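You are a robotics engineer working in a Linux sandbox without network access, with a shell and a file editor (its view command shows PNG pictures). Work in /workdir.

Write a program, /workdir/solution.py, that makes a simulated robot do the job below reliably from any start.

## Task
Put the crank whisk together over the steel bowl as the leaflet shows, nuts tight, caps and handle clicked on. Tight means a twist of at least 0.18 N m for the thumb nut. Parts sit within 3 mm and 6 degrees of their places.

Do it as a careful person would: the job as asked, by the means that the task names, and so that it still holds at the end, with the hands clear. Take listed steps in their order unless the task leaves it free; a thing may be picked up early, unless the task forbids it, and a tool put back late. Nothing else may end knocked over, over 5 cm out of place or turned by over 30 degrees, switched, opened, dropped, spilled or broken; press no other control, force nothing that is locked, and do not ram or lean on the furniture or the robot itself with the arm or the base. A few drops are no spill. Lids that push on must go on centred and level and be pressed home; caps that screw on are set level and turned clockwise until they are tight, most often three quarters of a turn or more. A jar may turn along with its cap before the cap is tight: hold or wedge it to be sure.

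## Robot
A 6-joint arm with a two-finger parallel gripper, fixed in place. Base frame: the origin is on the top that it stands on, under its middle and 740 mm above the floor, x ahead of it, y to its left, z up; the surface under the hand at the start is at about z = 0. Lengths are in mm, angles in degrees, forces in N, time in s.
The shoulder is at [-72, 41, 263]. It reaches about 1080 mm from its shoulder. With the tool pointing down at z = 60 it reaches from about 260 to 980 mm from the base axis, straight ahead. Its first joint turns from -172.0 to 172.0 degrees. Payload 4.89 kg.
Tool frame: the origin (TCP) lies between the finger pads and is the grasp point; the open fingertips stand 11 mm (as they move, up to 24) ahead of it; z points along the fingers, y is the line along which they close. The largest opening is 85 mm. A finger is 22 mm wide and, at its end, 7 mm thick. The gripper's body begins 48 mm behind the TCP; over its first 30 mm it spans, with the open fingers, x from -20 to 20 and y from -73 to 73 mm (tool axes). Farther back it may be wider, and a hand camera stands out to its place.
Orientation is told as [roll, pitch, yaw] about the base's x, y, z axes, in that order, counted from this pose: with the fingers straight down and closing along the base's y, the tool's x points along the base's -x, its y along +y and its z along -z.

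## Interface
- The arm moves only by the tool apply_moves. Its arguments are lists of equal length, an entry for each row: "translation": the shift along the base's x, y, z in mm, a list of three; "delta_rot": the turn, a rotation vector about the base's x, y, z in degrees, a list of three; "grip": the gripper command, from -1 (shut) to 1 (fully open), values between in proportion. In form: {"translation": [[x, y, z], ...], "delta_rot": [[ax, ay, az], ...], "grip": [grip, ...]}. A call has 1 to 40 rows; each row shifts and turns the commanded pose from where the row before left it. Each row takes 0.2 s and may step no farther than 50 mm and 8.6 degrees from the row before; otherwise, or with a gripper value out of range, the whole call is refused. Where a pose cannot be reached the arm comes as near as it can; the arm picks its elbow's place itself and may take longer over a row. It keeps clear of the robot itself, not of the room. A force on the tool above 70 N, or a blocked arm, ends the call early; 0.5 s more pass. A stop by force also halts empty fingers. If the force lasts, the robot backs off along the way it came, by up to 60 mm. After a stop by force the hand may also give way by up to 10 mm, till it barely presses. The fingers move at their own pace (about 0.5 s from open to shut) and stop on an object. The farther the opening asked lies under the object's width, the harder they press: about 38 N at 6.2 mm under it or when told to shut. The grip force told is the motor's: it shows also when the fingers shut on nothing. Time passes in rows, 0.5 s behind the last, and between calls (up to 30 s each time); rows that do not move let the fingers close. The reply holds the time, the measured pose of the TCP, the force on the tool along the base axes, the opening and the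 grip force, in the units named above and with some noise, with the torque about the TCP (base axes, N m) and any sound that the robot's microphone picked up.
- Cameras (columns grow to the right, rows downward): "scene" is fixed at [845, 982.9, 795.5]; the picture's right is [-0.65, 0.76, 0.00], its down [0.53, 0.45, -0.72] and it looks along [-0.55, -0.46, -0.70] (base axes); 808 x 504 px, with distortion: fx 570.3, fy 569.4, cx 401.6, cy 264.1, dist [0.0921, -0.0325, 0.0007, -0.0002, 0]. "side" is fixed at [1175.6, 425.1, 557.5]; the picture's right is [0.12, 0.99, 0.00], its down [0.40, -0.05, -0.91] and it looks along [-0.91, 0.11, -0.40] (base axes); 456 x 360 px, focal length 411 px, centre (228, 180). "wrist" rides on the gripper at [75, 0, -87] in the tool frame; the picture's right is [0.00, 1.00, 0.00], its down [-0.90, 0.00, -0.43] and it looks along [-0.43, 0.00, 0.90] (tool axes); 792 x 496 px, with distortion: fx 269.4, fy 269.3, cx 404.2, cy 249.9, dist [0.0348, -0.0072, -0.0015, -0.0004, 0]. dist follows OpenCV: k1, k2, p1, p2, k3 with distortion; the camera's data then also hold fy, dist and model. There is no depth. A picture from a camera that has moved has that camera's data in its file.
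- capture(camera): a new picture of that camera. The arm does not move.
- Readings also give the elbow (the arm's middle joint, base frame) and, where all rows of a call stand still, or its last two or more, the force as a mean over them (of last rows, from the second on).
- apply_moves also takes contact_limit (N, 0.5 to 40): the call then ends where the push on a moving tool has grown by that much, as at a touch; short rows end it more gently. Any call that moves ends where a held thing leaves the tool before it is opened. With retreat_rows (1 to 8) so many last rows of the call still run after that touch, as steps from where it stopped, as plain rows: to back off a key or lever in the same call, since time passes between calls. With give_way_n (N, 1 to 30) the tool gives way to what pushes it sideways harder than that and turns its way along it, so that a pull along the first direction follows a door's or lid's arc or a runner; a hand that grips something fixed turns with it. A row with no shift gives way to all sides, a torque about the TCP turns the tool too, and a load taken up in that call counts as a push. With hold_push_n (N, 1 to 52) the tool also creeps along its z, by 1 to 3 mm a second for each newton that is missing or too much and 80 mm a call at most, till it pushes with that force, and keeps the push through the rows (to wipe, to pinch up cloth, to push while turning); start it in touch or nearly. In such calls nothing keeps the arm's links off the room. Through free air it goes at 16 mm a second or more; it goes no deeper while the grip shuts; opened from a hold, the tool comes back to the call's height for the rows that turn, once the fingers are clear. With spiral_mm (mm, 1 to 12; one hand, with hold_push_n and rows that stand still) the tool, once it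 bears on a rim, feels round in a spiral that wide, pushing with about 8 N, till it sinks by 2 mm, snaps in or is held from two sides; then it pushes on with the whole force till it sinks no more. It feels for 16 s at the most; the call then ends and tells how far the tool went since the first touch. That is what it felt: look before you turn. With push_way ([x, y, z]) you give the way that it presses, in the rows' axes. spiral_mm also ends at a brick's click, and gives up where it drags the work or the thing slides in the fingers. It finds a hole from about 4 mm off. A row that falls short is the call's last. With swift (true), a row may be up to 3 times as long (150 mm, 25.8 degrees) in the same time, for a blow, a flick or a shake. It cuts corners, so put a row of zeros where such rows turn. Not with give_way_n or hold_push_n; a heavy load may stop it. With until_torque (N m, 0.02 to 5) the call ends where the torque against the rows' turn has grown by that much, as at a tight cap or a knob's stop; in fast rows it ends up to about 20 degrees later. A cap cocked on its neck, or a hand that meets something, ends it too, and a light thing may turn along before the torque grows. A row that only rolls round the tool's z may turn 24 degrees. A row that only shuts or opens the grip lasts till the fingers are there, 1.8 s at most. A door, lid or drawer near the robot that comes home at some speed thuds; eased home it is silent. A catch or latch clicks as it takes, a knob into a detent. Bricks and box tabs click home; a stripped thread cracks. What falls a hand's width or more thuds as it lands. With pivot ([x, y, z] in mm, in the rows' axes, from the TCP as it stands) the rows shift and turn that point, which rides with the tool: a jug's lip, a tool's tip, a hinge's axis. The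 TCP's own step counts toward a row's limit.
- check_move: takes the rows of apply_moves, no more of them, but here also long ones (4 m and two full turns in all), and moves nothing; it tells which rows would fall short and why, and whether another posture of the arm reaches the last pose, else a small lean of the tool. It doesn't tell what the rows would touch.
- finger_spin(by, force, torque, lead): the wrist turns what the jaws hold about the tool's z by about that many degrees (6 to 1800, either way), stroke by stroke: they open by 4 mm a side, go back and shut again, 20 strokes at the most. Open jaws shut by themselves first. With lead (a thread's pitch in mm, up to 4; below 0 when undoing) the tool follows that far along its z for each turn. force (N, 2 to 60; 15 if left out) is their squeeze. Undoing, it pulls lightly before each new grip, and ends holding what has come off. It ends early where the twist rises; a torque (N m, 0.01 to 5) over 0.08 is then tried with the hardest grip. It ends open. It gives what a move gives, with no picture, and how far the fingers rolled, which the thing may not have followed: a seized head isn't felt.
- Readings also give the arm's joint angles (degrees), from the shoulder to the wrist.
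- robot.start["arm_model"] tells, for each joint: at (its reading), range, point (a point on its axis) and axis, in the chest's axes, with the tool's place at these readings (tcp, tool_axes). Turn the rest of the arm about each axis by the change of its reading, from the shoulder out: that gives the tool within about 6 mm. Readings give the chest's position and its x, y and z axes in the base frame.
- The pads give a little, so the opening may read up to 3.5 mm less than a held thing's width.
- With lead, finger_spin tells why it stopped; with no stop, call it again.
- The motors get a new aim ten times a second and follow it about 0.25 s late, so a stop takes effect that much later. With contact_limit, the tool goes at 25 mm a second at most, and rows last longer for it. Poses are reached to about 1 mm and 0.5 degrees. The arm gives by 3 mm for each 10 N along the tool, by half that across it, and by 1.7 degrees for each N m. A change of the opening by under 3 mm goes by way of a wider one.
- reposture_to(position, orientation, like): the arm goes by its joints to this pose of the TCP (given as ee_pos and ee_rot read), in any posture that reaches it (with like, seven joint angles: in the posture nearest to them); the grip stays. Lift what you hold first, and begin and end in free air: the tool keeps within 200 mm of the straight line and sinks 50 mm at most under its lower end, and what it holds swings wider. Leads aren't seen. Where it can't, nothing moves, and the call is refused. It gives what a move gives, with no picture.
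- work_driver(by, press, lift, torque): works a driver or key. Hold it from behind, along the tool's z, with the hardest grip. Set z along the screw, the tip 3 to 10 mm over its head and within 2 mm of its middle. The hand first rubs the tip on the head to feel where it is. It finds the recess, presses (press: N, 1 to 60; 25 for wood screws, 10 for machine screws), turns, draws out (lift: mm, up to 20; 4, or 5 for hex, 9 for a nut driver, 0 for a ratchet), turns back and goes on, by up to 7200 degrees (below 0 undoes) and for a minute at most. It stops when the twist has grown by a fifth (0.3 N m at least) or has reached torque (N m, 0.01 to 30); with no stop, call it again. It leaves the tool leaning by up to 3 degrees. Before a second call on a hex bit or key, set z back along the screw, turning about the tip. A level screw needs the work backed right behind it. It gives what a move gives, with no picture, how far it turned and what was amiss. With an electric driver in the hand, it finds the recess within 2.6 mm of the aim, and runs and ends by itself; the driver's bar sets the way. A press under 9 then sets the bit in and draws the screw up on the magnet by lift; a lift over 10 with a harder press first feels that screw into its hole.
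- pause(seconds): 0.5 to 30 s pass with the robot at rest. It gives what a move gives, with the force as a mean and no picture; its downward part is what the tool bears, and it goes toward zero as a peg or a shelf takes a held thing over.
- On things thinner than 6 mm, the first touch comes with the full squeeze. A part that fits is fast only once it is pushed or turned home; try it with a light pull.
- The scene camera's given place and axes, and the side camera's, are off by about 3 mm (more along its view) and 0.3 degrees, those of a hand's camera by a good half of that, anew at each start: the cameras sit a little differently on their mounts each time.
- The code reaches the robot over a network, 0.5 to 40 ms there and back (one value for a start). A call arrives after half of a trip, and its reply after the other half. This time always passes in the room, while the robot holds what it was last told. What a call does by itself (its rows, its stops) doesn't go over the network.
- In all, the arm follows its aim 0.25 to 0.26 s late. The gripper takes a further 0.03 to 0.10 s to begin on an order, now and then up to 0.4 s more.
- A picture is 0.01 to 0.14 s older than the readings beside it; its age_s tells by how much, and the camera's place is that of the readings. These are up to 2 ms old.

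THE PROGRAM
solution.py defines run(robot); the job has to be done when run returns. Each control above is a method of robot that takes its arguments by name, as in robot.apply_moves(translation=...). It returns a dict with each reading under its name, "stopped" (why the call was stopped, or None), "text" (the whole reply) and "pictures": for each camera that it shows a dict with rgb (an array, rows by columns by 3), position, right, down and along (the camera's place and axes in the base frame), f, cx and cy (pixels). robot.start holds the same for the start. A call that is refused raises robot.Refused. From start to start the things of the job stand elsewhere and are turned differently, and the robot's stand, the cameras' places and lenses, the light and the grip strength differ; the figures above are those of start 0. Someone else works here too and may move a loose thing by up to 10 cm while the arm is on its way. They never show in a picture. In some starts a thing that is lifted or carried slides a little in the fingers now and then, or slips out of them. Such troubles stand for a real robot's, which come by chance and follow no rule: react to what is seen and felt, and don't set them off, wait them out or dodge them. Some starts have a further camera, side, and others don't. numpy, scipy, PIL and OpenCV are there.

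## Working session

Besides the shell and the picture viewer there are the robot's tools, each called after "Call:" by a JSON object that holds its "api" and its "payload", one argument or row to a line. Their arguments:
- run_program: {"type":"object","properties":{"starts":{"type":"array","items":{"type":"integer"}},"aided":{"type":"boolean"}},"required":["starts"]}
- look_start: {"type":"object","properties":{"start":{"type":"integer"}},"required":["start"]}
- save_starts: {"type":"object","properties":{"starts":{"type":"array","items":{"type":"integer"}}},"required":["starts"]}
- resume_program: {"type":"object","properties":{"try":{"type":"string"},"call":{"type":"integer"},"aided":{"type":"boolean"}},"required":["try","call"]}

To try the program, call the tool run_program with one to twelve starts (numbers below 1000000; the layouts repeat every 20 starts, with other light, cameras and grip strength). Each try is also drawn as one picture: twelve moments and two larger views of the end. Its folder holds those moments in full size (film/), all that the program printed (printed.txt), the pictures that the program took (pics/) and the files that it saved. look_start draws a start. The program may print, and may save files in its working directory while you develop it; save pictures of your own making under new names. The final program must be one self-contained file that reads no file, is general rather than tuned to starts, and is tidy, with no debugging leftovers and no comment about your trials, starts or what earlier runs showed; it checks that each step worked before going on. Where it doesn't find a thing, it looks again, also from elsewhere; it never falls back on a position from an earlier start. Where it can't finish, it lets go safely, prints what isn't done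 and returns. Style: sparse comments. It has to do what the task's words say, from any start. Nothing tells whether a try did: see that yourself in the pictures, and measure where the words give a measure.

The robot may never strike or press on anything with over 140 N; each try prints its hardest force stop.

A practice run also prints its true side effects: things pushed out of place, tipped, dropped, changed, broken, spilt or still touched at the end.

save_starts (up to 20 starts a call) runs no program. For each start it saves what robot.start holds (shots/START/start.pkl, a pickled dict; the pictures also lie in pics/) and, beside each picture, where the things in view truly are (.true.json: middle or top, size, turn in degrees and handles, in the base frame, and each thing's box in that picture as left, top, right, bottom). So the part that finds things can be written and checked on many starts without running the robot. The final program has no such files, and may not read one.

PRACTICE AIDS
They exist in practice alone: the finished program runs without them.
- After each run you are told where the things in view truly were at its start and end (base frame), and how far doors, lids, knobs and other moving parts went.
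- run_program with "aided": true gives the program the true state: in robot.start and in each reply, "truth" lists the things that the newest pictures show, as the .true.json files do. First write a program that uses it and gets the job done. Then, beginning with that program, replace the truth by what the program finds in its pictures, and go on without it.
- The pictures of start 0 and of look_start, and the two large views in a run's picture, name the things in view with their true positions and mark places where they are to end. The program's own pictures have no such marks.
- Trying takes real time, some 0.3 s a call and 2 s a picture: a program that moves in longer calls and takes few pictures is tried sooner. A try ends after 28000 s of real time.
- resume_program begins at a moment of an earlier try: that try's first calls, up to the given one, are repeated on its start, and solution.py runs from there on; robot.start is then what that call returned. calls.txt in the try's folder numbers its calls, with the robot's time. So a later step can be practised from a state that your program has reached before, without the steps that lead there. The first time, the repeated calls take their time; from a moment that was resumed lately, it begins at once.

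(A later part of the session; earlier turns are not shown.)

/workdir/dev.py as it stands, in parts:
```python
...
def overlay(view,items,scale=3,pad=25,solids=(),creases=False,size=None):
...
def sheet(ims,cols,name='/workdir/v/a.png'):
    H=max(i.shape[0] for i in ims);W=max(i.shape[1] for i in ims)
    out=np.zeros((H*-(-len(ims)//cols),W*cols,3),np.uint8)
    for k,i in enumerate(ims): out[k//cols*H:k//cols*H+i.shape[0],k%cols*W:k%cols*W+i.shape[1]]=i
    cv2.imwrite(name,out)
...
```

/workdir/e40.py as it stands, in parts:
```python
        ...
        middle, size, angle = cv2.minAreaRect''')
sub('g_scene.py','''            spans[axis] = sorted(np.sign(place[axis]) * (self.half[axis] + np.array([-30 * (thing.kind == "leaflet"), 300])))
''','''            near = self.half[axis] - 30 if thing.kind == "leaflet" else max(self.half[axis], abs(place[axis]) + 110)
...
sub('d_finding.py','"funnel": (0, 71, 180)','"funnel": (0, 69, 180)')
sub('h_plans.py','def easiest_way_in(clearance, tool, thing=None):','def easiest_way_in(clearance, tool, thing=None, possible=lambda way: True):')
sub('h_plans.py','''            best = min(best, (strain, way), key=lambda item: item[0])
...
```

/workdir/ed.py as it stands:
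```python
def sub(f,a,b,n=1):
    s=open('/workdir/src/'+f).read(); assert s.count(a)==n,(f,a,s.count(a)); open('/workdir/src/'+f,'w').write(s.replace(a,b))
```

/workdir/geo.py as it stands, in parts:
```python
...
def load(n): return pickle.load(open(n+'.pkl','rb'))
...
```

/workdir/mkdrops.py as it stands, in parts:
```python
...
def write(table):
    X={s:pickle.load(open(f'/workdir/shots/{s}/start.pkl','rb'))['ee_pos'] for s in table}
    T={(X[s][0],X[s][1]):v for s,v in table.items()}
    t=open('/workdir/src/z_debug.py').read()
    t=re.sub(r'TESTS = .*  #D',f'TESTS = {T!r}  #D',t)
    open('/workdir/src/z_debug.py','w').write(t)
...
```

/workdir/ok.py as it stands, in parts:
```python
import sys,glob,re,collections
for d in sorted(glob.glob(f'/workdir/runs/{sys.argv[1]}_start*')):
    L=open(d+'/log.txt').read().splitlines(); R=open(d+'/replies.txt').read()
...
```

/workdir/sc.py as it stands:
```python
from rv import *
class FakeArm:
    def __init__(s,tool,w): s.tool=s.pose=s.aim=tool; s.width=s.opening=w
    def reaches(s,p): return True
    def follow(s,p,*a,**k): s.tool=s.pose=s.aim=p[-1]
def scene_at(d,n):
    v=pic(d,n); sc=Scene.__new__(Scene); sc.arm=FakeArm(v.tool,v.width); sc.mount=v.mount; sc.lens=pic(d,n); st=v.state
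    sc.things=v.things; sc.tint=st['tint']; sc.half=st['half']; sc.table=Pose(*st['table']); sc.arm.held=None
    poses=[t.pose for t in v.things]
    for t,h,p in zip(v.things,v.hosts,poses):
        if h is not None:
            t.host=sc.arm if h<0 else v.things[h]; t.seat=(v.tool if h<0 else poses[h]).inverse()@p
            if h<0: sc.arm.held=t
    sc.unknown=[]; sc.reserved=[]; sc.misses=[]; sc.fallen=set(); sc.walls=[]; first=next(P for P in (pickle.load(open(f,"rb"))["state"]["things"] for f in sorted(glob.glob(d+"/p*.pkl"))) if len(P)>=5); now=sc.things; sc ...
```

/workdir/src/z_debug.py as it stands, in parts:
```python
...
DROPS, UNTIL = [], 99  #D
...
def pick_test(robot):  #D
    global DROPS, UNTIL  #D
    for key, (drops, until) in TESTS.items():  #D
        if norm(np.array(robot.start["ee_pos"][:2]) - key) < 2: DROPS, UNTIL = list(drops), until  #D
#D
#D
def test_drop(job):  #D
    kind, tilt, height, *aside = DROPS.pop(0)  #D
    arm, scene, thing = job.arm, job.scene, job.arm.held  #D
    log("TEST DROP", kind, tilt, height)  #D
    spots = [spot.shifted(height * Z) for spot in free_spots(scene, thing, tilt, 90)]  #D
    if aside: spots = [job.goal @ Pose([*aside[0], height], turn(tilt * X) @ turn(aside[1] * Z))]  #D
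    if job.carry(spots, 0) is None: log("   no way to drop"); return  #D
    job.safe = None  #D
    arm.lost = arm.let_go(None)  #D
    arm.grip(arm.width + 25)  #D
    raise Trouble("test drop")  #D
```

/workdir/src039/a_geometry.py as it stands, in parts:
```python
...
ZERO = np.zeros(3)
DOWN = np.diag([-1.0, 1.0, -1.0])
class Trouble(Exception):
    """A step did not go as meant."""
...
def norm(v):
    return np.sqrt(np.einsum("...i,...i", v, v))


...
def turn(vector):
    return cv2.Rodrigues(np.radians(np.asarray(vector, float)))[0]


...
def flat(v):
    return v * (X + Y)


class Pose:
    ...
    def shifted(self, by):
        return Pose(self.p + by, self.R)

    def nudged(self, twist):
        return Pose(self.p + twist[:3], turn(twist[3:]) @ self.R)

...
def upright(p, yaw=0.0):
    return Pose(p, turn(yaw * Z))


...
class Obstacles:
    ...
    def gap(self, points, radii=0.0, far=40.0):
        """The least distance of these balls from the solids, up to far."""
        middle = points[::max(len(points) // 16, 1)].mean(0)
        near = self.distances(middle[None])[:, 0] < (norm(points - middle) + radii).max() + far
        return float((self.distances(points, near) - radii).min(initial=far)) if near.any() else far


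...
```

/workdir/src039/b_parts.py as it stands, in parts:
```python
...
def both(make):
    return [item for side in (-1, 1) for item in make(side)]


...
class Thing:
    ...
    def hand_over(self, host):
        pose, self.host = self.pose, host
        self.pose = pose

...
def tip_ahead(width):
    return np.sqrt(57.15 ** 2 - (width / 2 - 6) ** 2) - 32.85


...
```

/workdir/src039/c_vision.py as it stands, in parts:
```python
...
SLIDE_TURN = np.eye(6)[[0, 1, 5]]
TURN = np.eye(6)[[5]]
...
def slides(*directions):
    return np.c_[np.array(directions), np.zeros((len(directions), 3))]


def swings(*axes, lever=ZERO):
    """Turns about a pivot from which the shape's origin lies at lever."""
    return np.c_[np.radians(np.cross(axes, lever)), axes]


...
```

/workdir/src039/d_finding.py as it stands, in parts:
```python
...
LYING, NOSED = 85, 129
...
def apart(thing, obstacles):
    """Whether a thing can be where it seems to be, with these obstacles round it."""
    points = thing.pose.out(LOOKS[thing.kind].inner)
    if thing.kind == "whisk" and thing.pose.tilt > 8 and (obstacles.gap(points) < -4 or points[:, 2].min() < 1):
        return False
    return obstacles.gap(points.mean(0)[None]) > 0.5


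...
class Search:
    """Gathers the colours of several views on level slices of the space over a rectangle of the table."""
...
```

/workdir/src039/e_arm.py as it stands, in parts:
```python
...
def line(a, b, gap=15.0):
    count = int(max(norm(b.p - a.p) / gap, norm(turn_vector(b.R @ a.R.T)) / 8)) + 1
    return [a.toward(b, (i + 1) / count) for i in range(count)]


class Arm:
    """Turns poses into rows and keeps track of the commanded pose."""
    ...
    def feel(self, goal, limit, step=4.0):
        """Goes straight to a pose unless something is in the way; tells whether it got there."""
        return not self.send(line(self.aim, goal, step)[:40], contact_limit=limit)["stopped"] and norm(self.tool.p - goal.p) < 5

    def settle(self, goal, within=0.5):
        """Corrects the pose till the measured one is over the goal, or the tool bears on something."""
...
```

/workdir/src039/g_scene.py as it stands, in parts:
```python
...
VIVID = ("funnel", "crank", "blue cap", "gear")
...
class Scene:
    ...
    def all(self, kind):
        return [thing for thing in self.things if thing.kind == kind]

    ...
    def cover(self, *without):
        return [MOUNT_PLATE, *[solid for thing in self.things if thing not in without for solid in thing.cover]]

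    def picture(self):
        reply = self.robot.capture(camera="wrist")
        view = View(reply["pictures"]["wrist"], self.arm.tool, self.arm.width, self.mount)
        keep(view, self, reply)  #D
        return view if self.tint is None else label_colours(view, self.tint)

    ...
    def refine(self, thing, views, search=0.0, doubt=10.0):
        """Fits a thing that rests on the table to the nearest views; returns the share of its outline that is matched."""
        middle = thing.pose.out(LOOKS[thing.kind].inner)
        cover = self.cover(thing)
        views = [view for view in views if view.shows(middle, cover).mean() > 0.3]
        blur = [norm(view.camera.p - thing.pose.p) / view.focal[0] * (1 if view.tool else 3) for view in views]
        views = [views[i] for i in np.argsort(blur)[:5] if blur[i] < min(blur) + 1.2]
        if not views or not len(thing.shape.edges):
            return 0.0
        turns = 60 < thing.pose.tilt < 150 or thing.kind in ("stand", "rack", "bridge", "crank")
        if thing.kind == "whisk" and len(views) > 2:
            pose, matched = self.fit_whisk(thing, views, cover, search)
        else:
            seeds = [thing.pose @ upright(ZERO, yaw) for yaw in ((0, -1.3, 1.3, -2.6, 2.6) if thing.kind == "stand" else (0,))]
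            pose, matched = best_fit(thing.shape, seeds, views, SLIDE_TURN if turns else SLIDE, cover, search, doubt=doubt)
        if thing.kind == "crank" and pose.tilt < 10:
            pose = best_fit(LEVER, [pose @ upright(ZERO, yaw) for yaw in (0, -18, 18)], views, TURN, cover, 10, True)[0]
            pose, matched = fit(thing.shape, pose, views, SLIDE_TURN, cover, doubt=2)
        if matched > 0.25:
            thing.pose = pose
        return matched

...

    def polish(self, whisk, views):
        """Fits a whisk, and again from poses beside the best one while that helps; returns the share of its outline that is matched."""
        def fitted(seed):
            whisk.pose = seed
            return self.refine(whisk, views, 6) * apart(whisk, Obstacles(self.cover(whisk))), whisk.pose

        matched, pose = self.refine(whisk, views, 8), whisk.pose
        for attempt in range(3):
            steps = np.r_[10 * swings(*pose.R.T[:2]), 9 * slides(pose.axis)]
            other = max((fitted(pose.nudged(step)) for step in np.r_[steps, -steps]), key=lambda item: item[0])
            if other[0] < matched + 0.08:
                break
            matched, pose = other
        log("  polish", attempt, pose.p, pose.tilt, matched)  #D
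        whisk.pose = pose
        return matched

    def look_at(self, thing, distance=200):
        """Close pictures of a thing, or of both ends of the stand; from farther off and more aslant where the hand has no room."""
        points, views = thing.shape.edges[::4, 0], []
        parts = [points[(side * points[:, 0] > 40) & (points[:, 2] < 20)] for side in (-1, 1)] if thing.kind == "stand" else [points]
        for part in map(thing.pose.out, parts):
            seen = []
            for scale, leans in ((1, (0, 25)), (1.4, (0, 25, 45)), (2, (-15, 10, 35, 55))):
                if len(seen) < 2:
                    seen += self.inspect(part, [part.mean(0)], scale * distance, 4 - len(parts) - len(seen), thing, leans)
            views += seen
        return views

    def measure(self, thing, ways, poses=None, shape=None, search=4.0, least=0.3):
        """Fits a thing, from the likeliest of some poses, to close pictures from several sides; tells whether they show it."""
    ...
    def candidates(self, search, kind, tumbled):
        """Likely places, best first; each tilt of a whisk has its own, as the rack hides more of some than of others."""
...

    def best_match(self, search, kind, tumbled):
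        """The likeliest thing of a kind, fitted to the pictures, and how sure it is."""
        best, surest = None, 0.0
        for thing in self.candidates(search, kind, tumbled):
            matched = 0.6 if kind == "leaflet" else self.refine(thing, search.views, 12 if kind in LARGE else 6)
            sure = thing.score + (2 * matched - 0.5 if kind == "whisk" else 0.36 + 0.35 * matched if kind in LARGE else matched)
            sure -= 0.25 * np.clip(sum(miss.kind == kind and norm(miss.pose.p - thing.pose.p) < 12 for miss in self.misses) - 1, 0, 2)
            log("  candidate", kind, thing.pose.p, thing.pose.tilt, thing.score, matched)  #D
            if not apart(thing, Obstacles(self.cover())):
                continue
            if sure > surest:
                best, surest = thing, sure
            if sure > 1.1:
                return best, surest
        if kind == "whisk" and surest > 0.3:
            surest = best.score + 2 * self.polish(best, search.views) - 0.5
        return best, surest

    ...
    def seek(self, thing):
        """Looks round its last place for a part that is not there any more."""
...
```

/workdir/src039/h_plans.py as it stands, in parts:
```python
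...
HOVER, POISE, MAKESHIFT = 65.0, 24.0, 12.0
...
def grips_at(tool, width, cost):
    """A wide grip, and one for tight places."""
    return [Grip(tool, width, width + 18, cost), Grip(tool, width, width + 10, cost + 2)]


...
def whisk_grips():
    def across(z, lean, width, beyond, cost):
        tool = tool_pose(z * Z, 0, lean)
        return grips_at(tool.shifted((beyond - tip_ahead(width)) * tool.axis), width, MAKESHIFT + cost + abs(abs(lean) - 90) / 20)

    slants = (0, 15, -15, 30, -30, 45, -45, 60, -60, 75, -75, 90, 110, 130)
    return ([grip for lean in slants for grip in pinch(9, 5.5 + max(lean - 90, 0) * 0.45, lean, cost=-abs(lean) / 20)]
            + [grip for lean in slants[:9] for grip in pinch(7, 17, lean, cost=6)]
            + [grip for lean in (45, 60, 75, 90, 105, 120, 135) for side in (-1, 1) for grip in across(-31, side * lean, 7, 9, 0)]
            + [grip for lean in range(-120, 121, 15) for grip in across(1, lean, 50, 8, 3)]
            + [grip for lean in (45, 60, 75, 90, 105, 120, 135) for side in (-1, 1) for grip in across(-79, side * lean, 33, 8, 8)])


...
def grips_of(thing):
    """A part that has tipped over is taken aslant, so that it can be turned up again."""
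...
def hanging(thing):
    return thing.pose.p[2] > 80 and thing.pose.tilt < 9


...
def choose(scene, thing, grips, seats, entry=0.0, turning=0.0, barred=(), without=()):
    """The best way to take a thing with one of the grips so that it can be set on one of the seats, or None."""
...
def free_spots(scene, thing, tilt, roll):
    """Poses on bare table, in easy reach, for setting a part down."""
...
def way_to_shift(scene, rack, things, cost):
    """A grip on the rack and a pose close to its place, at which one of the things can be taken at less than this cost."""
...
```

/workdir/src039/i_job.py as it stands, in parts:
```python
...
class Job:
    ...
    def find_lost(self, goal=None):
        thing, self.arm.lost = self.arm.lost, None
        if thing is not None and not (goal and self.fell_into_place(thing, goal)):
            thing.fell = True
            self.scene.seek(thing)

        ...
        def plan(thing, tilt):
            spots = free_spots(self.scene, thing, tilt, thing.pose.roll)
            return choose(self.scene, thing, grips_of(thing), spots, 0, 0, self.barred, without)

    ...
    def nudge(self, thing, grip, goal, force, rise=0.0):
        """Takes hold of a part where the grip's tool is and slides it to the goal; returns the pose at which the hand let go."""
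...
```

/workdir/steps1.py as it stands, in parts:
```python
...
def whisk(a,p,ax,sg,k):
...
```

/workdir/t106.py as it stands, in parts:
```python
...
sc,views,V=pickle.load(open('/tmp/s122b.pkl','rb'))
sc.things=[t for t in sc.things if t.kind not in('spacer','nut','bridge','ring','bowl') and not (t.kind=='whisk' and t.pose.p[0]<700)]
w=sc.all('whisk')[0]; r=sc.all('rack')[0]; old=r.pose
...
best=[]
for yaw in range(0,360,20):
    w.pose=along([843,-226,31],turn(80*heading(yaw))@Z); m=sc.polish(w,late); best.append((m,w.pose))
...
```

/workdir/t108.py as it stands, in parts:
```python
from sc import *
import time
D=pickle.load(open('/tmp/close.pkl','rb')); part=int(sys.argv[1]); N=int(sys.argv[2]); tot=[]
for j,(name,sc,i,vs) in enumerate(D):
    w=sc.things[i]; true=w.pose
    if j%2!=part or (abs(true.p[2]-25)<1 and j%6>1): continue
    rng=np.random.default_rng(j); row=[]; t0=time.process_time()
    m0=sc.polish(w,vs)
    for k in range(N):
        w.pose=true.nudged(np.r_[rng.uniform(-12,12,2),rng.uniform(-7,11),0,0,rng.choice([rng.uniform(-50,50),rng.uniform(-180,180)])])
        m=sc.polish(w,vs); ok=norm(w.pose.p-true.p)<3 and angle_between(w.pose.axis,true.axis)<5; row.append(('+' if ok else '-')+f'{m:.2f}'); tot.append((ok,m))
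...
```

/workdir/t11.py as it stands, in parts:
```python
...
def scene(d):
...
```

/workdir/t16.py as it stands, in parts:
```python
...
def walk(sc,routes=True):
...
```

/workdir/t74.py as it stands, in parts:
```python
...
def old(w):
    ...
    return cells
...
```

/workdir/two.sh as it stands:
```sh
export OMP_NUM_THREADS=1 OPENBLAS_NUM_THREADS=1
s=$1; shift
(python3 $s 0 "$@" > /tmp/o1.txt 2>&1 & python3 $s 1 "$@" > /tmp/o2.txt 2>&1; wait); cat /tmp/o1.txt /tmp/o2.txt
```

```bash
cd /workdir && python3 - <<'EOF'
from ed import sub
sub('g_scene.py','''        if thing.kind == "whisk" and len(views) > 2:''','''        if thing.kind == "whisk" and len(views) > 1:''')
sub('g_scene.py','''    def polish(self, whisk, views):
        """Fits a whisk, and again from poses beside the best one while that helps; returns the share of its outline that is matched."""
        def fitted(seed):
            whisk.pose = seed
            return self.refine(whisk, views, 6) * apart(whisk, Obstacles(self.cover(whisk))), whisk.pose

        matched, pose = self.refine(whisk, views, 8), whisk.pose
        for attempt in range(3):
            steps = np.r_[10 * swings(*pose.R.T[:2]), 9 * slides(pose.axis)]
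            other = max((fitted(pose.nudged(step)) for step in np.r_[steps, -steps]), key=lambda item: item[0])
            if other[0] < matched + 0.08:
                break
            matched, pose = other
        log("  polish", attempt, pose.p, pose.tilt, matched)  #D
        whisk.pose = pose
        return matched
''','''    def polish(self, whisk, views, seeds=()):
        """Fits a whisk, and again from poses beside the best one while that helps; returns the share of its outline that is matched."""
        def fitted(seed):
            whisk.pose = seed
            return self.refine(whisk, views, 8) * apart(whisk, Obstacles(self.cover(whisk))), whisk.pose

        matched, pose = max([(self.refine(whisk, views, 8), whisk.pose), *map(fitted, seeds)], key=lambda item: item[0])
        for attempt in range(3):
            steps = np.r_[10 * swings(*pose.R.T[:2]), 9 * slides(pose.axis), 25 * TURN, 6 * slides(Z)]
            other = max((fitted(pose.nudged(step)) for step in np.r_[steps, -steps]), key=lambda item: item[0])
            if other[0] < matched + 0.04:
                break
            matched, pose = other
        log("  polish", attempt, pose.p, pose.tilt, matched)  #D
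        whisk.pose = pose
        return matched

    def study(self, whisk, views):
        """Finds a whisk anew in close pictures, by its colours and its outline; returns the share of the outline that is matched."""
        search = Search(views, Pose(flat(whisk.pose.p)), (150, 150), [thing for thing in self.things if thing is not whisk])
        seeds = [seen.pose for seen in self.candidates(search, "whisk", False) if norm(seen.pose.p - whisk.pose.p) < 40]
        if whisk.pose.tilt > 40:
            seeds += [whisk.pose.nudged(yaw * TURN[0]) for yaw in range(20, 360, 20)] if os.environ.get('YAWS') else []
        return self.polish(whisk, views, seeds)
''')
EOF
sed -i 's/sc.polish(/sc.study(/g' t108.py; time sh two.sh t108.py 4
```

```text
038_start100 3 85 25 0.63 +0.63 +0.63 +0.63 +0.63 4.4s
038_start102 3 81 31 0.61 +0.60 +0.61 +0.60 +0.61 4.9s
038_start107 3 85 25 0.56 +0.56 +0.56 +0.56 +0.56 4.4s
038_start92 3 85 25 0.59 +0.60 +0.60 +0.60 +0.61 4.4s
038_start97 2 83 31 0.59 +0.58 +0.58 +0.58 +0.58 2.9s
039_start104 3 85 25 0.46 +0.47 +0.47 +0.47 +0.47 4.5s
039_start91 3 85 25 0.51 +0.51 +0.51 +0.51 +0.52 4.4s
039_start98 3 85 25 0.62 +0.62 +0.62 +0.62 +0.62 4.9s
122b 2 80 31 0.69 +0.69 +0.69 +0.69 +0.70 3.0s
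122b 3 80 31 0.63 +0.63 +0.63 +0.63 +0.63 4.6s
ok 1.0 wrong>0.28 0.0
038_start100 3 18 95 0.67 -0.69 -0.68 -0.67 -0.67 3.1s
038_start106 3 18 96 0.72 +0.71 +0.72 +0.71 +0.71 2.7s
038_start107 3 81 31 0.58 +0.58 +0.58 +0.58 +0.57 4.8s
038_start108 3 0 112 0.79 +0.79 +0.79 +0.79 +0.79 2.1s
038_start88 3 0 112 0.70 +0.70 +0.70 +0.70 +0.70 2.1s
038_start92 3 85 25 0.51 +0.51 +0.51 +0.51 +0.51 3.5s
039_start101 3 85 26 0.65 +0.64 +0.65 +0.65 +0.65 4.9s
039_start105 3 85 25 0.57 +0.57 +0.57 +0.57 +0.58 4.5s
039_start94 3 85 25 0.52 +0.52 +0.52 +0.53 +0.52 4.7s
039_start99 3 85 25 0.65 +0.65 +0.65 +0.65 +0.65 4.9s
122a 3 80 31 0.64 +0.64 +0.63 +0.64 +0.65 7.0s
122b 2 80 31 0.77 -0.76 -0.76 -0.76 -0.67 1.4s
ok 0.8333333333333334 wrong>0.28 0.16666666666666666
real	3m5.221s
user	5m22.447s
sys	0m31.288s
```

```bash
cd /workdir && cat > t109.py <<'EOF'
from sc import *
D=pickle.load(open('/tmp/close.pkl','rb')); ims=[]
for name,sc,i,vs in (D[1],D[-2]):
    w=sc.things[i]; t=w.pose; m=sc.study(w,vs); print(name,m,t.p,w.pose.p,t.axis,w.pose.axis)
    ims+=[overlay(v,[(w.shape,w.pose)],pad=60,size=330) for v in vs]
sheet(ims,5)
EOF
python3 t109.py
```

```text
038_start100 0.6727684013620269 [276.41 929.86  95.01] [280.53 927.99  95.71] [ 0.22 -0.22  0.95] [-0.29 -0.08  0.95]
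122b 0.7660339084831445 [ 838.76 -225.63   31.23] [ 843.91 -225.81   25.23] [-0.6   0.78  0.17] [-0.6   0.78  0.17]
```

View /workdir/v/a.png

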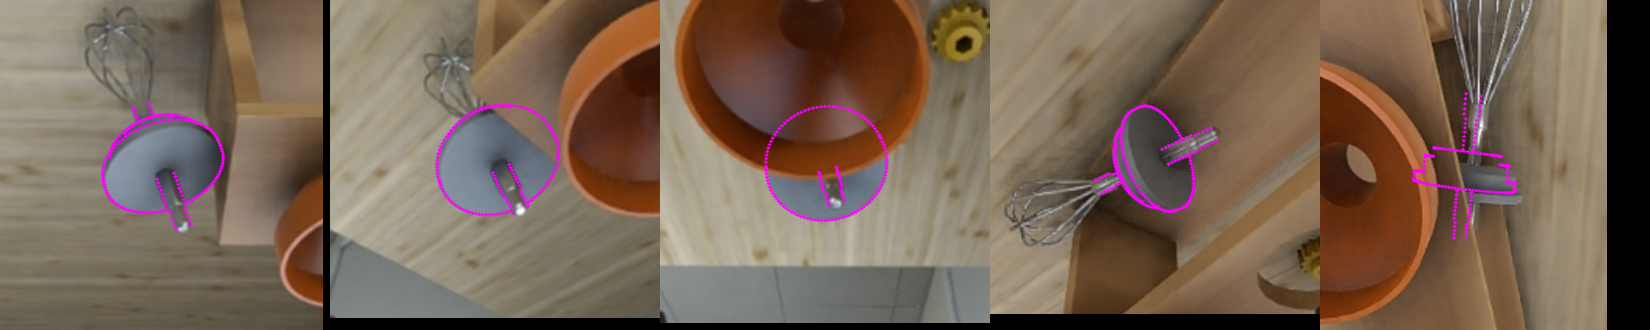

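```bash
cd /workdir && grep -n "def shift_rack" -A28 src/i_job.py; grep -n "def pick" -A36 src/i_job.py; grep -n "def find_lost" -A10 src/i_job.py; grep -n "polish\|look_at" src/*.py; grep -n "def __init__" -A10 src/i_job.py
```

```text
439:    def shift_rack(self, kind, cost):
440-        """Slides the rack a little, once only, if a part behind it can then be taken at less than this cost; tells whether it did."""
441-        scene = self.scene
442-        for rack in set(scene.all("rack")) - self.located:
443-            gaps = {thing: Obstacles(rack.solids).gap(thing.skin, far=150) for thing in scene.things if thing.host is None}
444-            riders = [thing for thing, gap in gaps.items() if gap < 5 and hanging(thing)]
445-            behind = [thing for thing, gap in gaps.items() if gap < 120 and thing.kind == kind and thing not in riders]
446-            for thing in riders:
447-                thing.hand_over(rack)
448-            grip, goal = behind and way_to_shift(scene, rack, behind, cost) or (None, None)
449-            if grip is not None:
450-                log("  rack", goal.p - rack.pose.p, goal.yaw - rack.pose.yaw, grip.cost)  #D
451-                self.located.add(rack)
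452-                self.barred, way = [], [rack.pose, *line(rack.pose, goal)]
453-                with contextlib.suppress(*self.mishaps):
454-                    self.nudge(rack, grip, goal, 20, 3)
455-                with contextlib.suppress(*self.mishaps):
456-                    scene.measure(rack, SLIDE_TURN, way, search=8)
457-            for thing in riders:
458-                thing.hand_over(None)
459-            return grip is not None
460-        return False
461-
462-    def put_aside(self, plan):
463-        with contextlib.suppress(*self.mishaps):
464-            if plan is not None:
465-                self.pick(plan)
466-        with contextlib.suppress(*self.mishaps):
467-            self.recover()
186:    def pick(self, plan):
187-        arm, thing, self.grip = self.arm, plan.thing, plan.grip
188-        log("  plan", thing.kind, thing.pose.tilt, angle_between(plan.grip.tool.axis, -Z), plan.grip.width, plan.grip.opening, plan.cost, plan.lift)  #D
189-        tool = thing.pose @ plan.spin @ plan.grip.tool
190-        if not (self.scene.travel(tool.shifted(plan.back), plan.grip.opening) and arm.reaches([tool])):
191-            self.barred.append(tool)
192-            raise Trouble("no way there")
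193-        self.confirm(thing)
194-        thing.pose = thing.pose @ plan.spin
195-        tool, self.lay = thing.pose @ plan.grip.tool, thing.pose
196-        self.safe = tool.shifted(plan.back)
197-        arm.settle(self.safe, 1.5)
198-        if not arm.feel(tool.shifted(0.03 * plan.back), 12):
199-            self.barred.append(tool)
200-            raise Trouble("the hand met something")
201-        arm.settle(tool, 0.7)
202-        arm.grip(0)
203-        if not self.take_hold(thing, tool):
204-            arm.lost = thing
205-            arm.grip(plan.grip.opening)
206-            raise Trouble("the grasp missed")
207-        self.safe = tool.shifted(plan.lift[-1])
208-        if not all(arm.feel(tool.shifted(shift), 15) for shift in plan.lift) or self.droops(thing):
209-            self.barred.append(tool)
210-            arm.feel(tool, 8)
211-            self.release(None)
212-            thing.pose = self.lay
213-            raise Trouble("it does not come up freely")
214-        self.safe = None
215-        if DROPS and DROPS[0][0] == thing.kind: test_drop(self)  #D
216-
217-    def droops(self, thing):
218-        """Whether the lifted bowl pulls too little on the wrist, as it does when its foot is still on the table."""
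219-        return thing.kind == "bowl" and len(self.barred) < 3 and norm(flat(np.array(self.arm.reply["ft_torque"]))) < 0.17
220-
221-    def take_hold(self, thing, tool):
222-        """Notes how the part sits in the shut fingers, if they have it as planned."""
84:    def find_lost(self, goal=None):
85-        thing, self.arm.lost = self.arm.lost, None
86-        if thing is not None and not (goal and self.fell_into_place(thing, goal)):
87-            thing.fell = True
88-            self.scene.seek(thing)
89-
90-    def fell_into_place(self, thing, goal):
91-        """Whether a part that was let go over its seat is now on it or part of the way down."""
92-        if norm(flat(thing.pose.p - goal.p)) > 15:
93-            return False
94-        poses = [Pose(goal.p + height * Z, thing.pose.R) for height in np.arange(0, JOINTS[thing.kind].entry, 7)]
src/g_scene.py:235:    def polish(self, whisk, views, seeds=()):
src/g_scene.py:248:        log("  polish", attempt, pose.p, pose.tilt, matched)  #D
src/g_scene.py:258:        return self.polish(whisk, views, seeds)
src/g_scene.py:260:    def look_at(self, thing, distance=200):
src/g_scene.py:274:        views, cover, poses = self.look_at(thing), self.cover(thing), poses or [thing.pose]
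src/g_scene.py:293:            return self.polish(thing, self.look_at(thing)) > 0.28
src/g_scene.py:294:        views, cover = self.look_at(thing, 240 if thing.kind in HOLLOW else 170), self.cover(thing)
src/g_scene.py:350:            surest = best.score + 2 * self.polish(best, search.views) - 0.5
src/g_scene.py:368:            close = [] if whisk in known or whisk.fell else self.look_at(whisk)
src/g_scene.py:369:            if close and self.polish(whisk, close) < 0.28:
19:    def __init__(self, robot):
20-        self.robot, self.arm = robot, Arm(robot)
21-        self.scene = Scene(robot, self.arm)
22-        self.mishaps = (Trouble, robot.Refused, ValueError, IndexError)  # the last two: a fit to poor pictures may break down
23-        self.grip, self.lay, self.plainness = None, None, 0.0  # of the held part: how it is held, how it lay, how well it was seen
24-        self.safe, self.done = None, 0
25-        self.barred, self.located, self.askew, self.holds = [], set(), set(), {}
26-
27-    def assemble(self):
28-        self.scene.survey()
29-        stand = self.make_room()
```

```bash
cd /workdir && python3 - <<'EOF'
from ed import sub
sub('g_scene.py','''    def study(self, whisk, views):
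        """Finds a whisk anew in close pictures, by its colours and its outline; returns the share of the outline that is matched."""
        search = Search(views, Pose(flat(whisk.pose.p)), (150, 150), [thing for thing in self.things if thing is not whisk])
        seeds = [seen.pose for seen in self.candidates(search, "whisk", False) if norm(seen.pose.p - whisk.pose.p) < 40]
        if whisk.pose.tilt > 40:
            seeds += [whisk.pose.nudged(yaw * TURN[0]) for yaw in range(20, 360, 20)] if os.environ.get('YAWS') else []
        return self.polish(whisk, views, seeds)

    def look_at(self, thing, distance=200):''','''    def study(self, whisk):
        """Finds a whisk anew in close pictures, by its colours and its outline; tells whether it can be taken to be there."""
        views = self.look_at(whisk, least=3)
        if not views:
            return not whisk.fell
        search = Search(views, Pose(flat(whisk.pose.p)), (150, 150), [thing for thing in self.things if thing is not whisk])
        seeds = [seen.pose for seen in self.candidates(search, "whisk", False) if norm(seen.pose.p - whisk.pose.p) < 40]
        return self.polish(whisk, views, seeds) > 0.28

    @contextlib.contextmanager
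    def loaded(self, rack):
        """While this lasts, the parts that hang in the rack go along with it."""
        riders = [thing for thing in self.things if thing.host is None and hanging(thing) and Obstacles(rack.solids).gap(thing.skin) < 5]
        for thing in riders:
            thing.hand_over(rack)
        try:
            yield
        finally:
            for thing in riders:
                thing.hand_over(None)

    def recheck(self, thing):
        """Measures anew what the hand may have pushed in a grasp at this part that went wrong."""
        for rack in self.all("rack"):
            if Obstacles(rack.solids).gap(thing.skin, far=70) < 60:
                with self.loaded(rack):
                    self.measure(rack, SLIDE_TURN, [rack.pose @ upright(ZERO, yaw) for yaw in range(-12, 13, 3)], search=16, least=0.4)
        if thing.kind == "whisk" and thing is not self.arm.lost and not self.study(thing):
            self.seek(thing)

    def look_at(self, thing, distance=200, least=2):''')
sub('g_scene.py','if len(seen) < 2:','if len(seen) < least:')
sub('g_scene.py','return self.polish(thing, self.look_at(thing)) > 0.28','return self.study(thing)')
sub('g_scene.py','''            close = [] if whisk in known or whisk.fell else self.look_at(whisk)
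            if close and self.polish(whisk, close) < 0.28:''','''            if not (whisk in known or whisk.fell or self.study(whisk)):''')
sub('i_job.py','''            gaps = {thing: Obstacles(rack.solids).gap(thing.skin, far=150) for thing in scene.things if thing.host is None}
            riders = [thing for thing, gap in gaps.items() if gap < 5 and hanging(thing)]
            behind = [thing for thing, gap in gaps.items() if gap < 120 and thing.kind == kind and thing not in riders]
            for thing in riders:
                thing.hand_over(rack)
            grip, goal = behind and way_to_shift(scene, rack, behind, cost) or (None, None)
            if grip is not None:
                log("  rack", goal.p - rack.pose.p, goal.yaw - rack.pose.yaw, grip.cost)  #D
                self.located.add(rack)
                self.barred, way = [], [rack.pose, *line(rack.pose, goal)]
                with contextlib.suppress(*self.mishaps):
                    self.nudge(rack, grip, goal, 20, 3)
                with contextlib.suppress(*self.mishaps):
                    scene.measure(rack, SLIDE_TURN, way, search=8)
            for thing in riders:
                thing.hand_over(None)
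            return grip is not None
''','''            with scene.loaded(rack):
                behind = [thing for thing in scene.all(kind) if thing.host is None and Obstacles(rack.solids).gap(thing.skin, far=150) < 120]
                grip, goal = behind and way_to_shift(scene, rack, behind, cost) or (None, None)
                if grip is not None:
                    log("  rack", goal.p - rack.pose.p, goal.yaw - rack.pose.yaw, grip.cost)  #D
                    self.located.add(rack)
                    self.barred, way = [], [rack.pose, *line(rack.pose, goal)]
                    with contextlib.suppress(*self.mishaps):
                        self.nudge(rack, grip, goal, 20, 3)
                    with contextlib.suppress(*self.mishaps):
                        scene.measure(rack, SLIDE_TURN, way, search=8)
            return grip is not None
''')
sub('i_job.py','''        self.safe, self.done = None, 0
''','''        self.safe, self.touched, self.done = None, None, 0
''')
sub('i_job.py','''    def find_lost(self, goal=None):
''','''    def find_lost(self, goal=None):
        touched, self.touched = self.touched, None
        if touched in self.scene.things and self.arm.held is None:
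            self.scene.recheck(touched)
''')
sub('i_job.py','''        self.safe = tool.shifted(plan.back)
        arm.settle(self.safe, 1.5)''','''        self.safe, self.touched = tool.shifted(plan.back), thing
        arm.settle(self.safe, 1.5)''')
sub('i_job.py','''            raise Trouble("it does not come up freely")
        self.safe = None
''','''            raise Trouble("it does not come up freely")
        self.safe = self.touched = None
''')
sub('h_plans.py','''    slants = (0, 15,''','''    def edgewise(side):
        tool = Pose(-4 * Z, turn(90 * side * X) @ DOWN)
        return grips_at(tool.shifted(-(7 + tip_ahead(16)) * tool.axis), 16, MAKESHIFT + 11)

    slants = (0, 15,''')
sub('h_plans.py','''across(-79, side * lean, 33, 8, 8)])''','''across(-79, side * lean, 33, 8, 8)]
            + both(edgewise))''')
EOF
python3 build.py && python3 lint.py; sed -i "s/not in('spacer','nut',/not in('blue cap','spacer','nut',/; s/for yaw in range(0,360,20)/for yaw in (220,)/" t106.py; python3 t106.py | cut -c1-200; cat runs/03[5-9]*/log.txt | grep -A3 "plan whisk" | grep confirm | awk '{print $NF}' | sort -n | tr '\n' ' '
```

```text
2456 lines
longest 146
rack [ 811.96 -174.35    0.  ] tilt 0.0 bear 0.0 yaw 145.8 0.5966100165843153
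0.69 [ 838.76 -225.63   31.23] tilt 80.3 bear 127.8 yaw -0.3
lifts [array([-39., -23.,   4.]), array([-23., -39.,   4.]), array([ -0., -45.,   4.]), array([-80.,   0.,   4.]), array([-69., -40.,   4.]), array([-40., -69.,   4.]), array([ -0., -80.,   4.]), arra
(16, np.float64(26.21865442981391), [array([-38.97, -22.5 ,   4.  ]), array([-38.97, -22.5 ,  70.  ])])
lifts [array([ 0.,  0., 70.]), array([-7., 12., 12.]), array([-12.,   7.,  12.]), array([-14.,   0.,  12.]), array([-12.,  -7.,  12.]), array([ -7., -12.,  12.]), array([22., 12.,  4.]), array([-12., 
(16, np.float64(26.57254213732054), [array([-12.5 , -21.65,   4.  ]), array([-12.5 , -21.65,  70.  ])])
16 34 23.0 26.2 90 [ 782. -286.   81.] [ 0.62  0.59 -0.52] rack [15.5, 27.0] [-38.97 -22.5    4.  ]
16 34 23.0 26.4 90 [ 791. -281.   94.] [ 0.52  0.54 -0.66] rack [15.7, 16.6] [-38.97 -22.5    4.  ]
16 26 25.0 28.2 90 [ 782. -286.   81.] [ 0.62  0.59 -0.52] rack [15.0, 26.3] [-38.97 -22.5    4.  ]
16 26 25.0 28.3 90 [ 791. -281.   94.] [ 0.52  0.54 -0.66] rack [16.6, 17.4] [-38.97 -22.5    4.  ]
557 [  9.81 -14.82 -21.38] [-0.22  0.97 -0.06] [0.97 0.22 0.06]
623 [  9.56 -14.82 -20.86] [-0.22  0.98 -0.03] [0.97 0.22 0.07]
0.15 0.19 0.26 0.37 0.45 0.46 0.47 0.47 0.48 0.48 0.49 0.49 0.50 0.50 0.50 0.50 0.51 0.51 0.51 0.53 0.53 0.53 0.54 0.54 0.54 0.55 0.55 0.55 0.55 0.56 0.56 0.56 0.56 0.57 0.57 0.58 0.58 0.58 0.58 0.58 0.58 0.59 0.59 0.59 0.59 0.59 0.59 0.59 0.59 0.60 0.60 0.60 0.60 0.60 0.61 0.61 0.61 0.61 0.62 0.62 0.62 0.62 0.63 0.63 0.63 0.63 0.63 0.63 0.64 0.64 0.64 0.64 0.64 0.65 0.65 0.65 0.65 0.65 0.65 0.66 0.66 0.66 0.66 0.66 0.67 0.67 0.68 0.68 0.68 0.68 0.68 0.68 0.68 0.68 0.69 0.69 0.69 0.69 0.70 0.71 0.71 0.71 0.71 0.71 0.71 0.71 0.72 0.72 0.72 0.72 0.72 0.73 0.73 0.74 0.75 0.76 0.77 0.77 0.77 0.78 0.79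 0.80 0.80 0.81 0.82 0.83 0.84 0.84 0.84 0.86 
```

```bash
cd /workdir && grep -A7 "plan whisk" runs/03[5-9]*/log.txt | grep -B2 -A5 -E "confirm.* 0\.(19|26|37)$" | cut -c6-150; grep -n "def confirm" -A12 src/i_job.py; grep -n "misses" src/*.py
```

```text
035_start62/log.txt:  plan whisk 85.00 45.00 9 27 5.93 ([0.0 0.0 70.0])
035_start62/log.txt-   pic 77
035_start62/log.txt-  confirm [615.1 -146.0 24.6] [-1.5 -3.9 0.0] 0.26
035_start62/log.txt-  width 0.00 9
035_start62/log.txt-TROUBLE the grasp missed 
035_start62/log.txt-== whisk 1 919.50 150.10
035_start62/log.txt-   pic 78
035_start62/log.txt-   pic 79

037_start82/log.txt:  plan whisk 85.00 45.00 9 27 5.67 ([0.0 0.0 70.0])
037_start82/log.txt-   pic 75
037_start82/log.txt-  confirm [616.3 -142.0 24.6] [0.0 0.0 0.0] 0.19
037_start82/log.txt-   pic 76
037_start82/log.txt-   pic 77
037_start82/log.txt-   pic 78
037_start82/log.txt-  gone ()
037_start82/log.txt-   whisk 85.24 25.92 0.63 0.59

038_start100/log.txt:  plan whisk 18.00 15.00 9 27 4.59 ([0.0 0.0 70.0])
038_start100/log.txt-   pic 74
038_start100/log.txt-  confirm [275.2 928.7 95.0] [-1.2 -1.1 0.0] 0.37
038_start100/log.txt-  width 8.00 9
038_start100/log.txt-   pic 75
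038_start100/log.txt-   held [4.3 0.0 0.9] 0.39
038_start100/log.txt-   way 3.89
038_start100/log.txt-   pic 76
178:    def confirm(self, thing):
179-        """Makes sure that a loose part is where it is taken to be."""
180-        scene = self.scene
181-        view, before = scene.picture(), thing.pose
182-        matched = scene.refine(thing, [view], 5, doubt=4)
183-        log("  confirm", thing.pose.p, thing.pose.p - before.p, matched)  #D
184-        share = likeness(thing, [view], scene.cover(thing))
185-        if share is not None and matched < (0.45 if share < 0.5 else 0.12 if thing.kind in VIVID and share > 0.8 else 0.25):
186-            scene.seek(thing)
187-            raise Trouble("it is not where it was")
188-
189-    def pick(self, plan):
190-        arm, thing, self.grip = self.arm, plan.thing, plan.grip
src/g_scene.py:19:        self.misses, self.fallen = [], set()  # parts that were not where they were taken to be; kinds that may have tumbled
src/g_scene.py:363:            sure -= 0.25 * np.clip(sum(miss.kind == kind and norm(miss.pose.p - thing.pose.p) < 12 for miss in self.misses) - 1, 0, 2)
src/g_scene.py:392:                self.misses.append(whisk)
src/g_scene.py:407:        if thing.fell or any(miss.kind == thing.kind for miss in self.misses):
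src/g_scene.py:414:        self.misses.append(thing)
```

```bash
cd /workdir && python3 - <<'EOF'
import glob,re,collections
D=collections.defaultdict(list)
for f in sorted(glob.glob('runs/03[0-9]*/log.txt')):
    L=open(f).read().splitlines()
    for i,l in enumerate(L):
        m=re.match(r'  plan ([a-z ]+) \d',l)
        if m:
            c=[j for j in range(i+1,min(i+5,len(L))) if L[j].startswith('  confirm')]
            if not c: continue
            v=float(L[c[0]].split()[-1]); nxt=next((x for x in L[c[0]+1:] if x.startswith(('TROUBLE','   held'))),'')
            D[m[1]].append((v,'' if 'held' in nxt else 'N' if 'not where' in nxt else 'M' if 'missed' in nxt else 'H' if 'met' in nxt else '?'))
for k,v in D.items(): print(k,len(v),' '.join(f'{a:.2f}{b}'[1:] for a,b in sorted(v) if a<0.45 or b))
EOF
```

```text
ring 118 .04N .53H .71M
bowl 130 .08N .16N .22N .36 .72M .77M .80M .80M .87M .92M
spacer 213 .06N .86M .89M .96M .97M .97M .98M .98M
bridge 109 .05N .06N .07N .14N .14N .28N
nut 232 .86M
whisk 244 .00M .15N .19N .26M .27 .37 .39 .39
funnel 100 .12N .15N .19N .23N .30M .36N
gear 190 .38 .43 .46M .63M .64M
cap 228 .00 .00M .00M .00M .00M .04N .40 .43 .97M
crank 109 .07N .38 .38 .39N .40 .42 .43 .43 .44 .44
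handle 93 .13N .18N .44
blue cap 95 .07N .10N
```

```bash
cd /workdir && python3 - <<'EOF'
from ed import sub
sub('g_scene.py','''np.clip(sum(miss.kind == kind and norm(miss.pose.p - thing.pose.p) < 12 for miss in self.misses) - 1, 0, 2)''','''np.clip(self.missed(thing) - 1, 0, 2)''')
sub('g_scene.py','''    def best_match(self''','''    def missed(self, thing):
        """How often a part of this kind was looked for in vain at its place."""
        return sum(miss.kind == thing.kind and norm(miss.pose.p - thing.pose.p) < 12 for miss in self.misses)

    def best_match(self''')
sub('i_job.py','''        view, before = scene.picture(), thing.pose
        matched = scene.refine(thing, [view], 5, doubt=4)
''','''        view = scene.picture()
        before = thing.pose  #D
        matched = scene.refine(thing, [view], 5, doubt=4)
''')
sub('i_job.py','''        if share is not None and matched < (0.45 if share < 0.5 else 0.12 if thing.kind in VIVID and share > 0.8 else 0.25):
''','''        least = 0 if share is None else 0.45 if share < 0.5 else 0.12 if thing.kind in VIVID and share > 0.8 else 0.25
        if matched < least or thing.kind == "whisk" and matched < 0.42 and not scene.missed(thing):
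''')
EOF
python3 build.py final; python3 - <<'EOF'
import ast
T=ast.parse(open('/workdir/solution.py').read())
for f in ast.walk(T):
    if isinstance(f,ast.FunctionDef):
        st={n.id for n in ast.walk(f) if isinstance(n,ast.Name) and isinstance(n.ctx,ast.Store)}|{a.arg for a in f.args.args}; ld={n.id for n in ast.walk(f) if isinstance(n,ast.Name) and isinstance(n.ctx,ast.Load)}
        u=st-ld-{'_','attempt','self'}
        if u: print(f.name,u)
EOF
cat > ends.py <<'EOF'
# ends.py RUN: the two large end views of every try, cropped round the assembly
import sys,glob,cv2,numpy as np
ims=[]
for d in sorted(glob.glob(f'/workdir/runs/{sys.argv[1]}_start*')):
    fs=sorted(glob.glob(d+'/pics/*_wrist.png'),key=lambda f:int(f.split('/')[-1].split('_')[0]))[-14:]
    best=None
    for f in fs:
        im=cv2.imread(f); b,g,r=im.astype(int).transpose(2,0,1); m=(r>1.9*g)&(r>1.9*b)&(r>50)
        if m.sum()>50:
            y,x=np.median(np.argwhere(m),0).astype(int); s=m.sum()*(1 if 90<y<330 and 130<x<660 else .2)
            if best is None or s>best[0]: best=(s,im,y,x)
    if best is None: continue
    s,im,y,x=best; y=np.clip(y-150,0,im.shape[0]-300); x=np.clip(x-160,0,im.shape[1]-320); c=im[y:y+300,x:x+320].copy(); cv2.putText(c,d.split('start')[-1],(3,18),0,.7,(0,255,0),2); ims.append(c)
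while len(ims)%5: ims.append(ims[0]*0)
cv2.imwrite('/workdir/v/a.png',np.vstack([np.hstack(ims[i:i+5]) for i in range(0,len(ims),5)]))
EOF
python3 ends.py 040
```

```text
2360 lines
carry {'strain'}
lower {'stage'}
```

View /workdir/v/a.png

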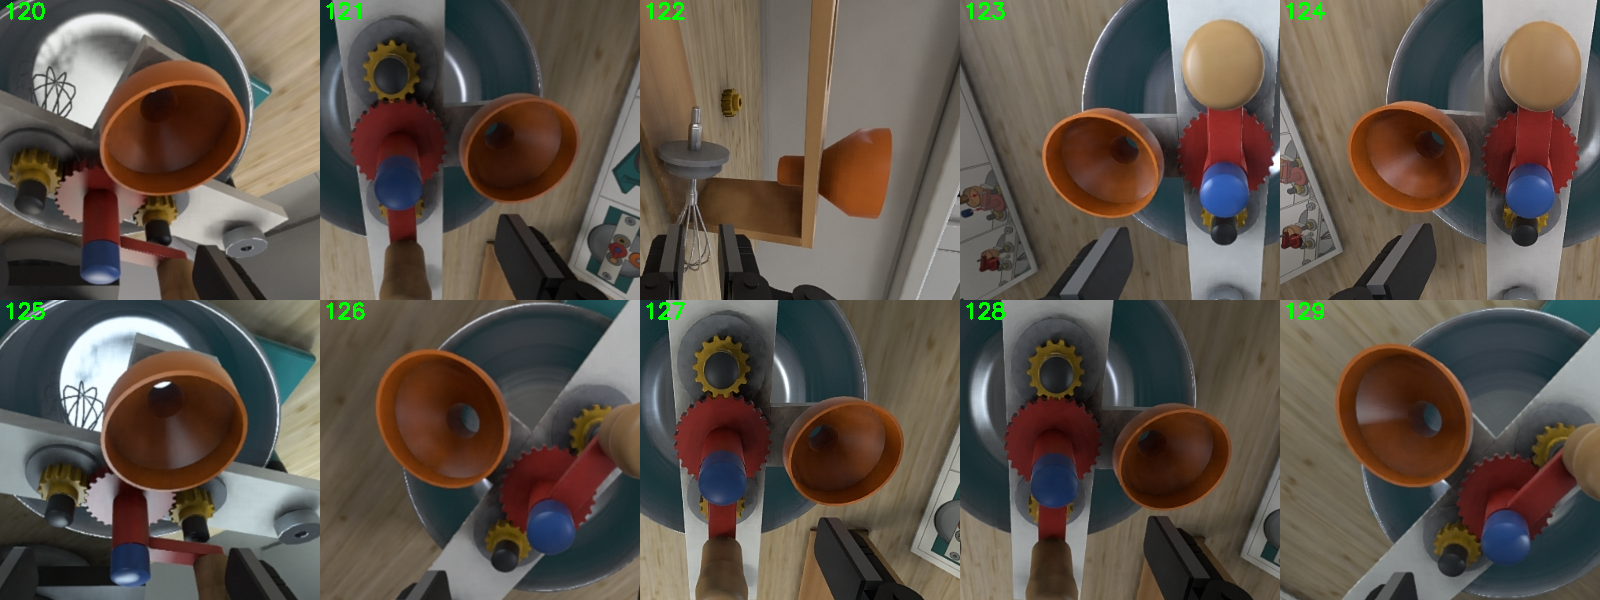

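View /workdir/runs/040_start124/film.png

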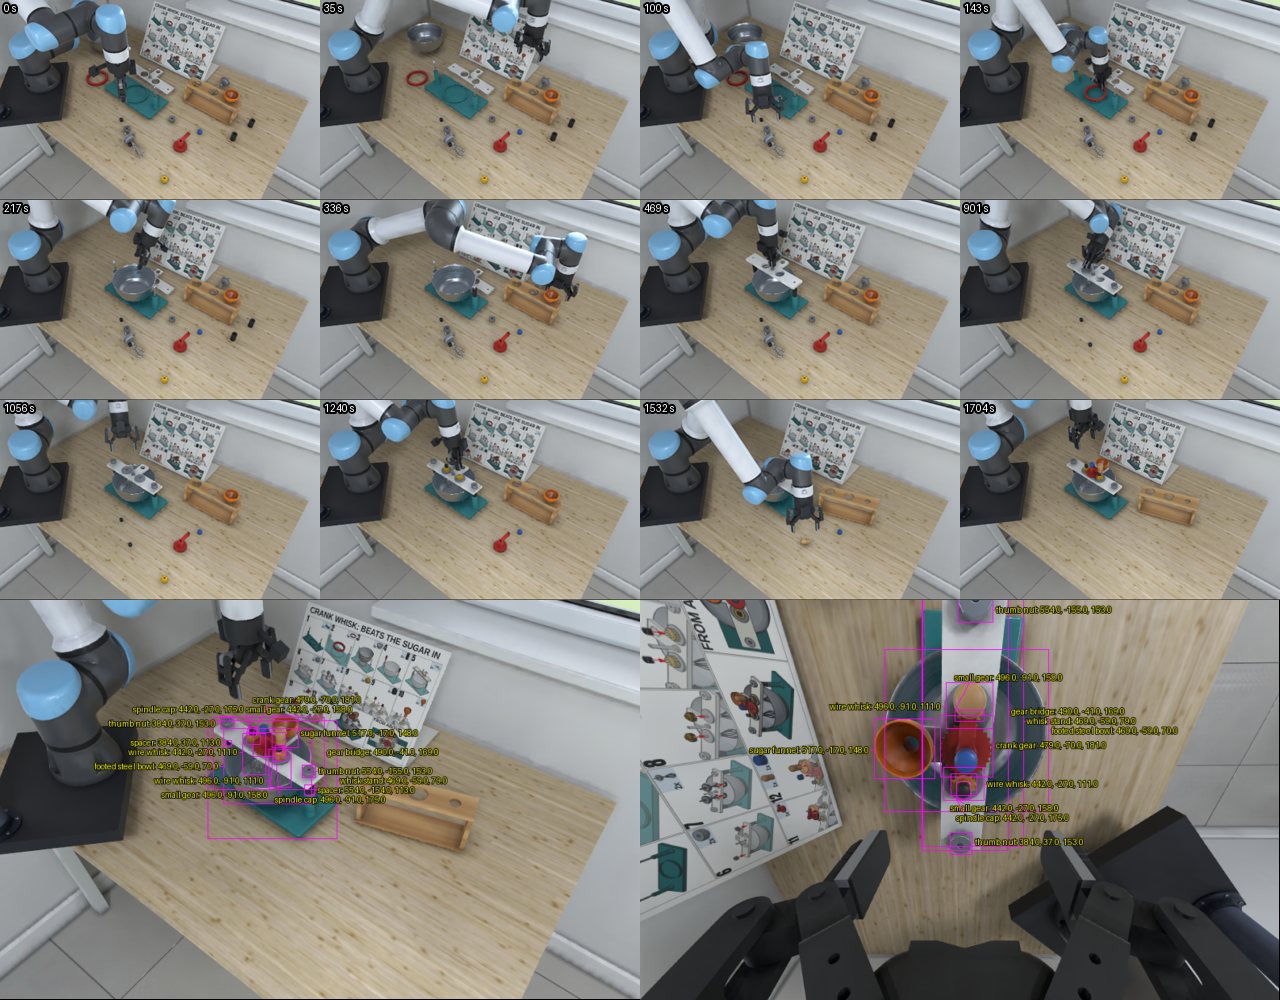

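```bash
cd /workdir && grep -n "def install" -A26 src/i_job.py; grep -n "^def run" -A20 src/i_job.py; python3 - <<'EOF'
from ed import sub
sub('z_debug.py','''DROPS, UNTIL = list(drops), until  #D
''','''DROPS, UNTIL = list(drops), until  #D
    if DROPS and DROPS[0][0] == "edge":  #D
        DROPS.pop(0); old, feel, n = Job.next_move, Arm.feel, [0]  #D
        def met(self, goal, limit, *a):  #D
            ok = feel(self, goal, limit, *a)  #D
            if limit == 12: Arm.feel = feel  #D
            return ok and limit != 12  #D
        def forced(self, things, goal, moved):  #D
            if things[0].kind != "whisk" or n[0] > 1: return old(self, things, goal, moved)  #D
            thing = min(things, key=lambda t: norm(t.pose.p - self.scene.all("rack")[0].pose.p)); n[0] += 1  #D
            plan = choose(self.scene, thing, [g for g in grips_of(thing) if g.width == 16], free_spots(self.scene, thing, LYING, 0))  #D
            if plan is None: return old(self, things, goal, moved)  #D
            if n[0] == 1: Arm.feel = met  #D
            return plan, False  #D
        Job.next_move = forced  #D
''')
EOF
```

```text
52:    def install(self, kind, host, seat):
53-        self.barred = []
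54-        for attempt in range(12):
55-            log("==", kind, attempt, self.arm.reply["time_s"], time.process_time())  #D
56-            if self.done >= UNTIL: raise Missing("the test ends here")  #D
57-            try:
58-                self.recover()
59-                self.find_lost(host.pose @ seat)
60-                if host not in self.located:
61-                    self.locate(host)
62-                self.goal = host.pose @ seat  #D
63-                thing = self.fetch(kind, host.pose @ seat)
64-                self.build_in(thing, host, seat)
65-                if kind in CENTRED:
66-                    self.adjust(thing, thing, self.centring, CENTRED[kind])
67-                self.done += 1
68-                return thing
69-            except self.mishaps as mishap:
70-                log("TROUBLE", str(mishap), "" if isinstance(mishap, Trouble) else traceback.format_exc())  #D
71-                reason = mishap
72-        raise Trouble(f"the {kind} could not be built in: {reason}")
73-
74-    def recover(self):
75-        """Backs out of whatever went wrong, and sets down a held part."""
76-        if self.arm.lost is not None and self.arm.opening < 8:
77-            self.arm.grip(8)
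78-        if self.safe is not None:
518:def run(robot):
519-    pick_test(robot)  #D
520-    job = Job(robot)
521-    try:
522-        job.assemble()
523-    except (Missing, *job.mishaps) as trouble:
524-        log("STOPPED", traceback.format_exc())  #D
525-        print(f"Stopped, as {trouble}. Not built in: {', '.join(ORDER[job.done:]) or 'nothing'}.")
526-    finally:  #D
527-        dump(job.scene)  #D
528-    job.leave()
529-    if job.askew:
530-        print(f"Not quite in its place: {', '.join(sorted(job.askew))}.")
```

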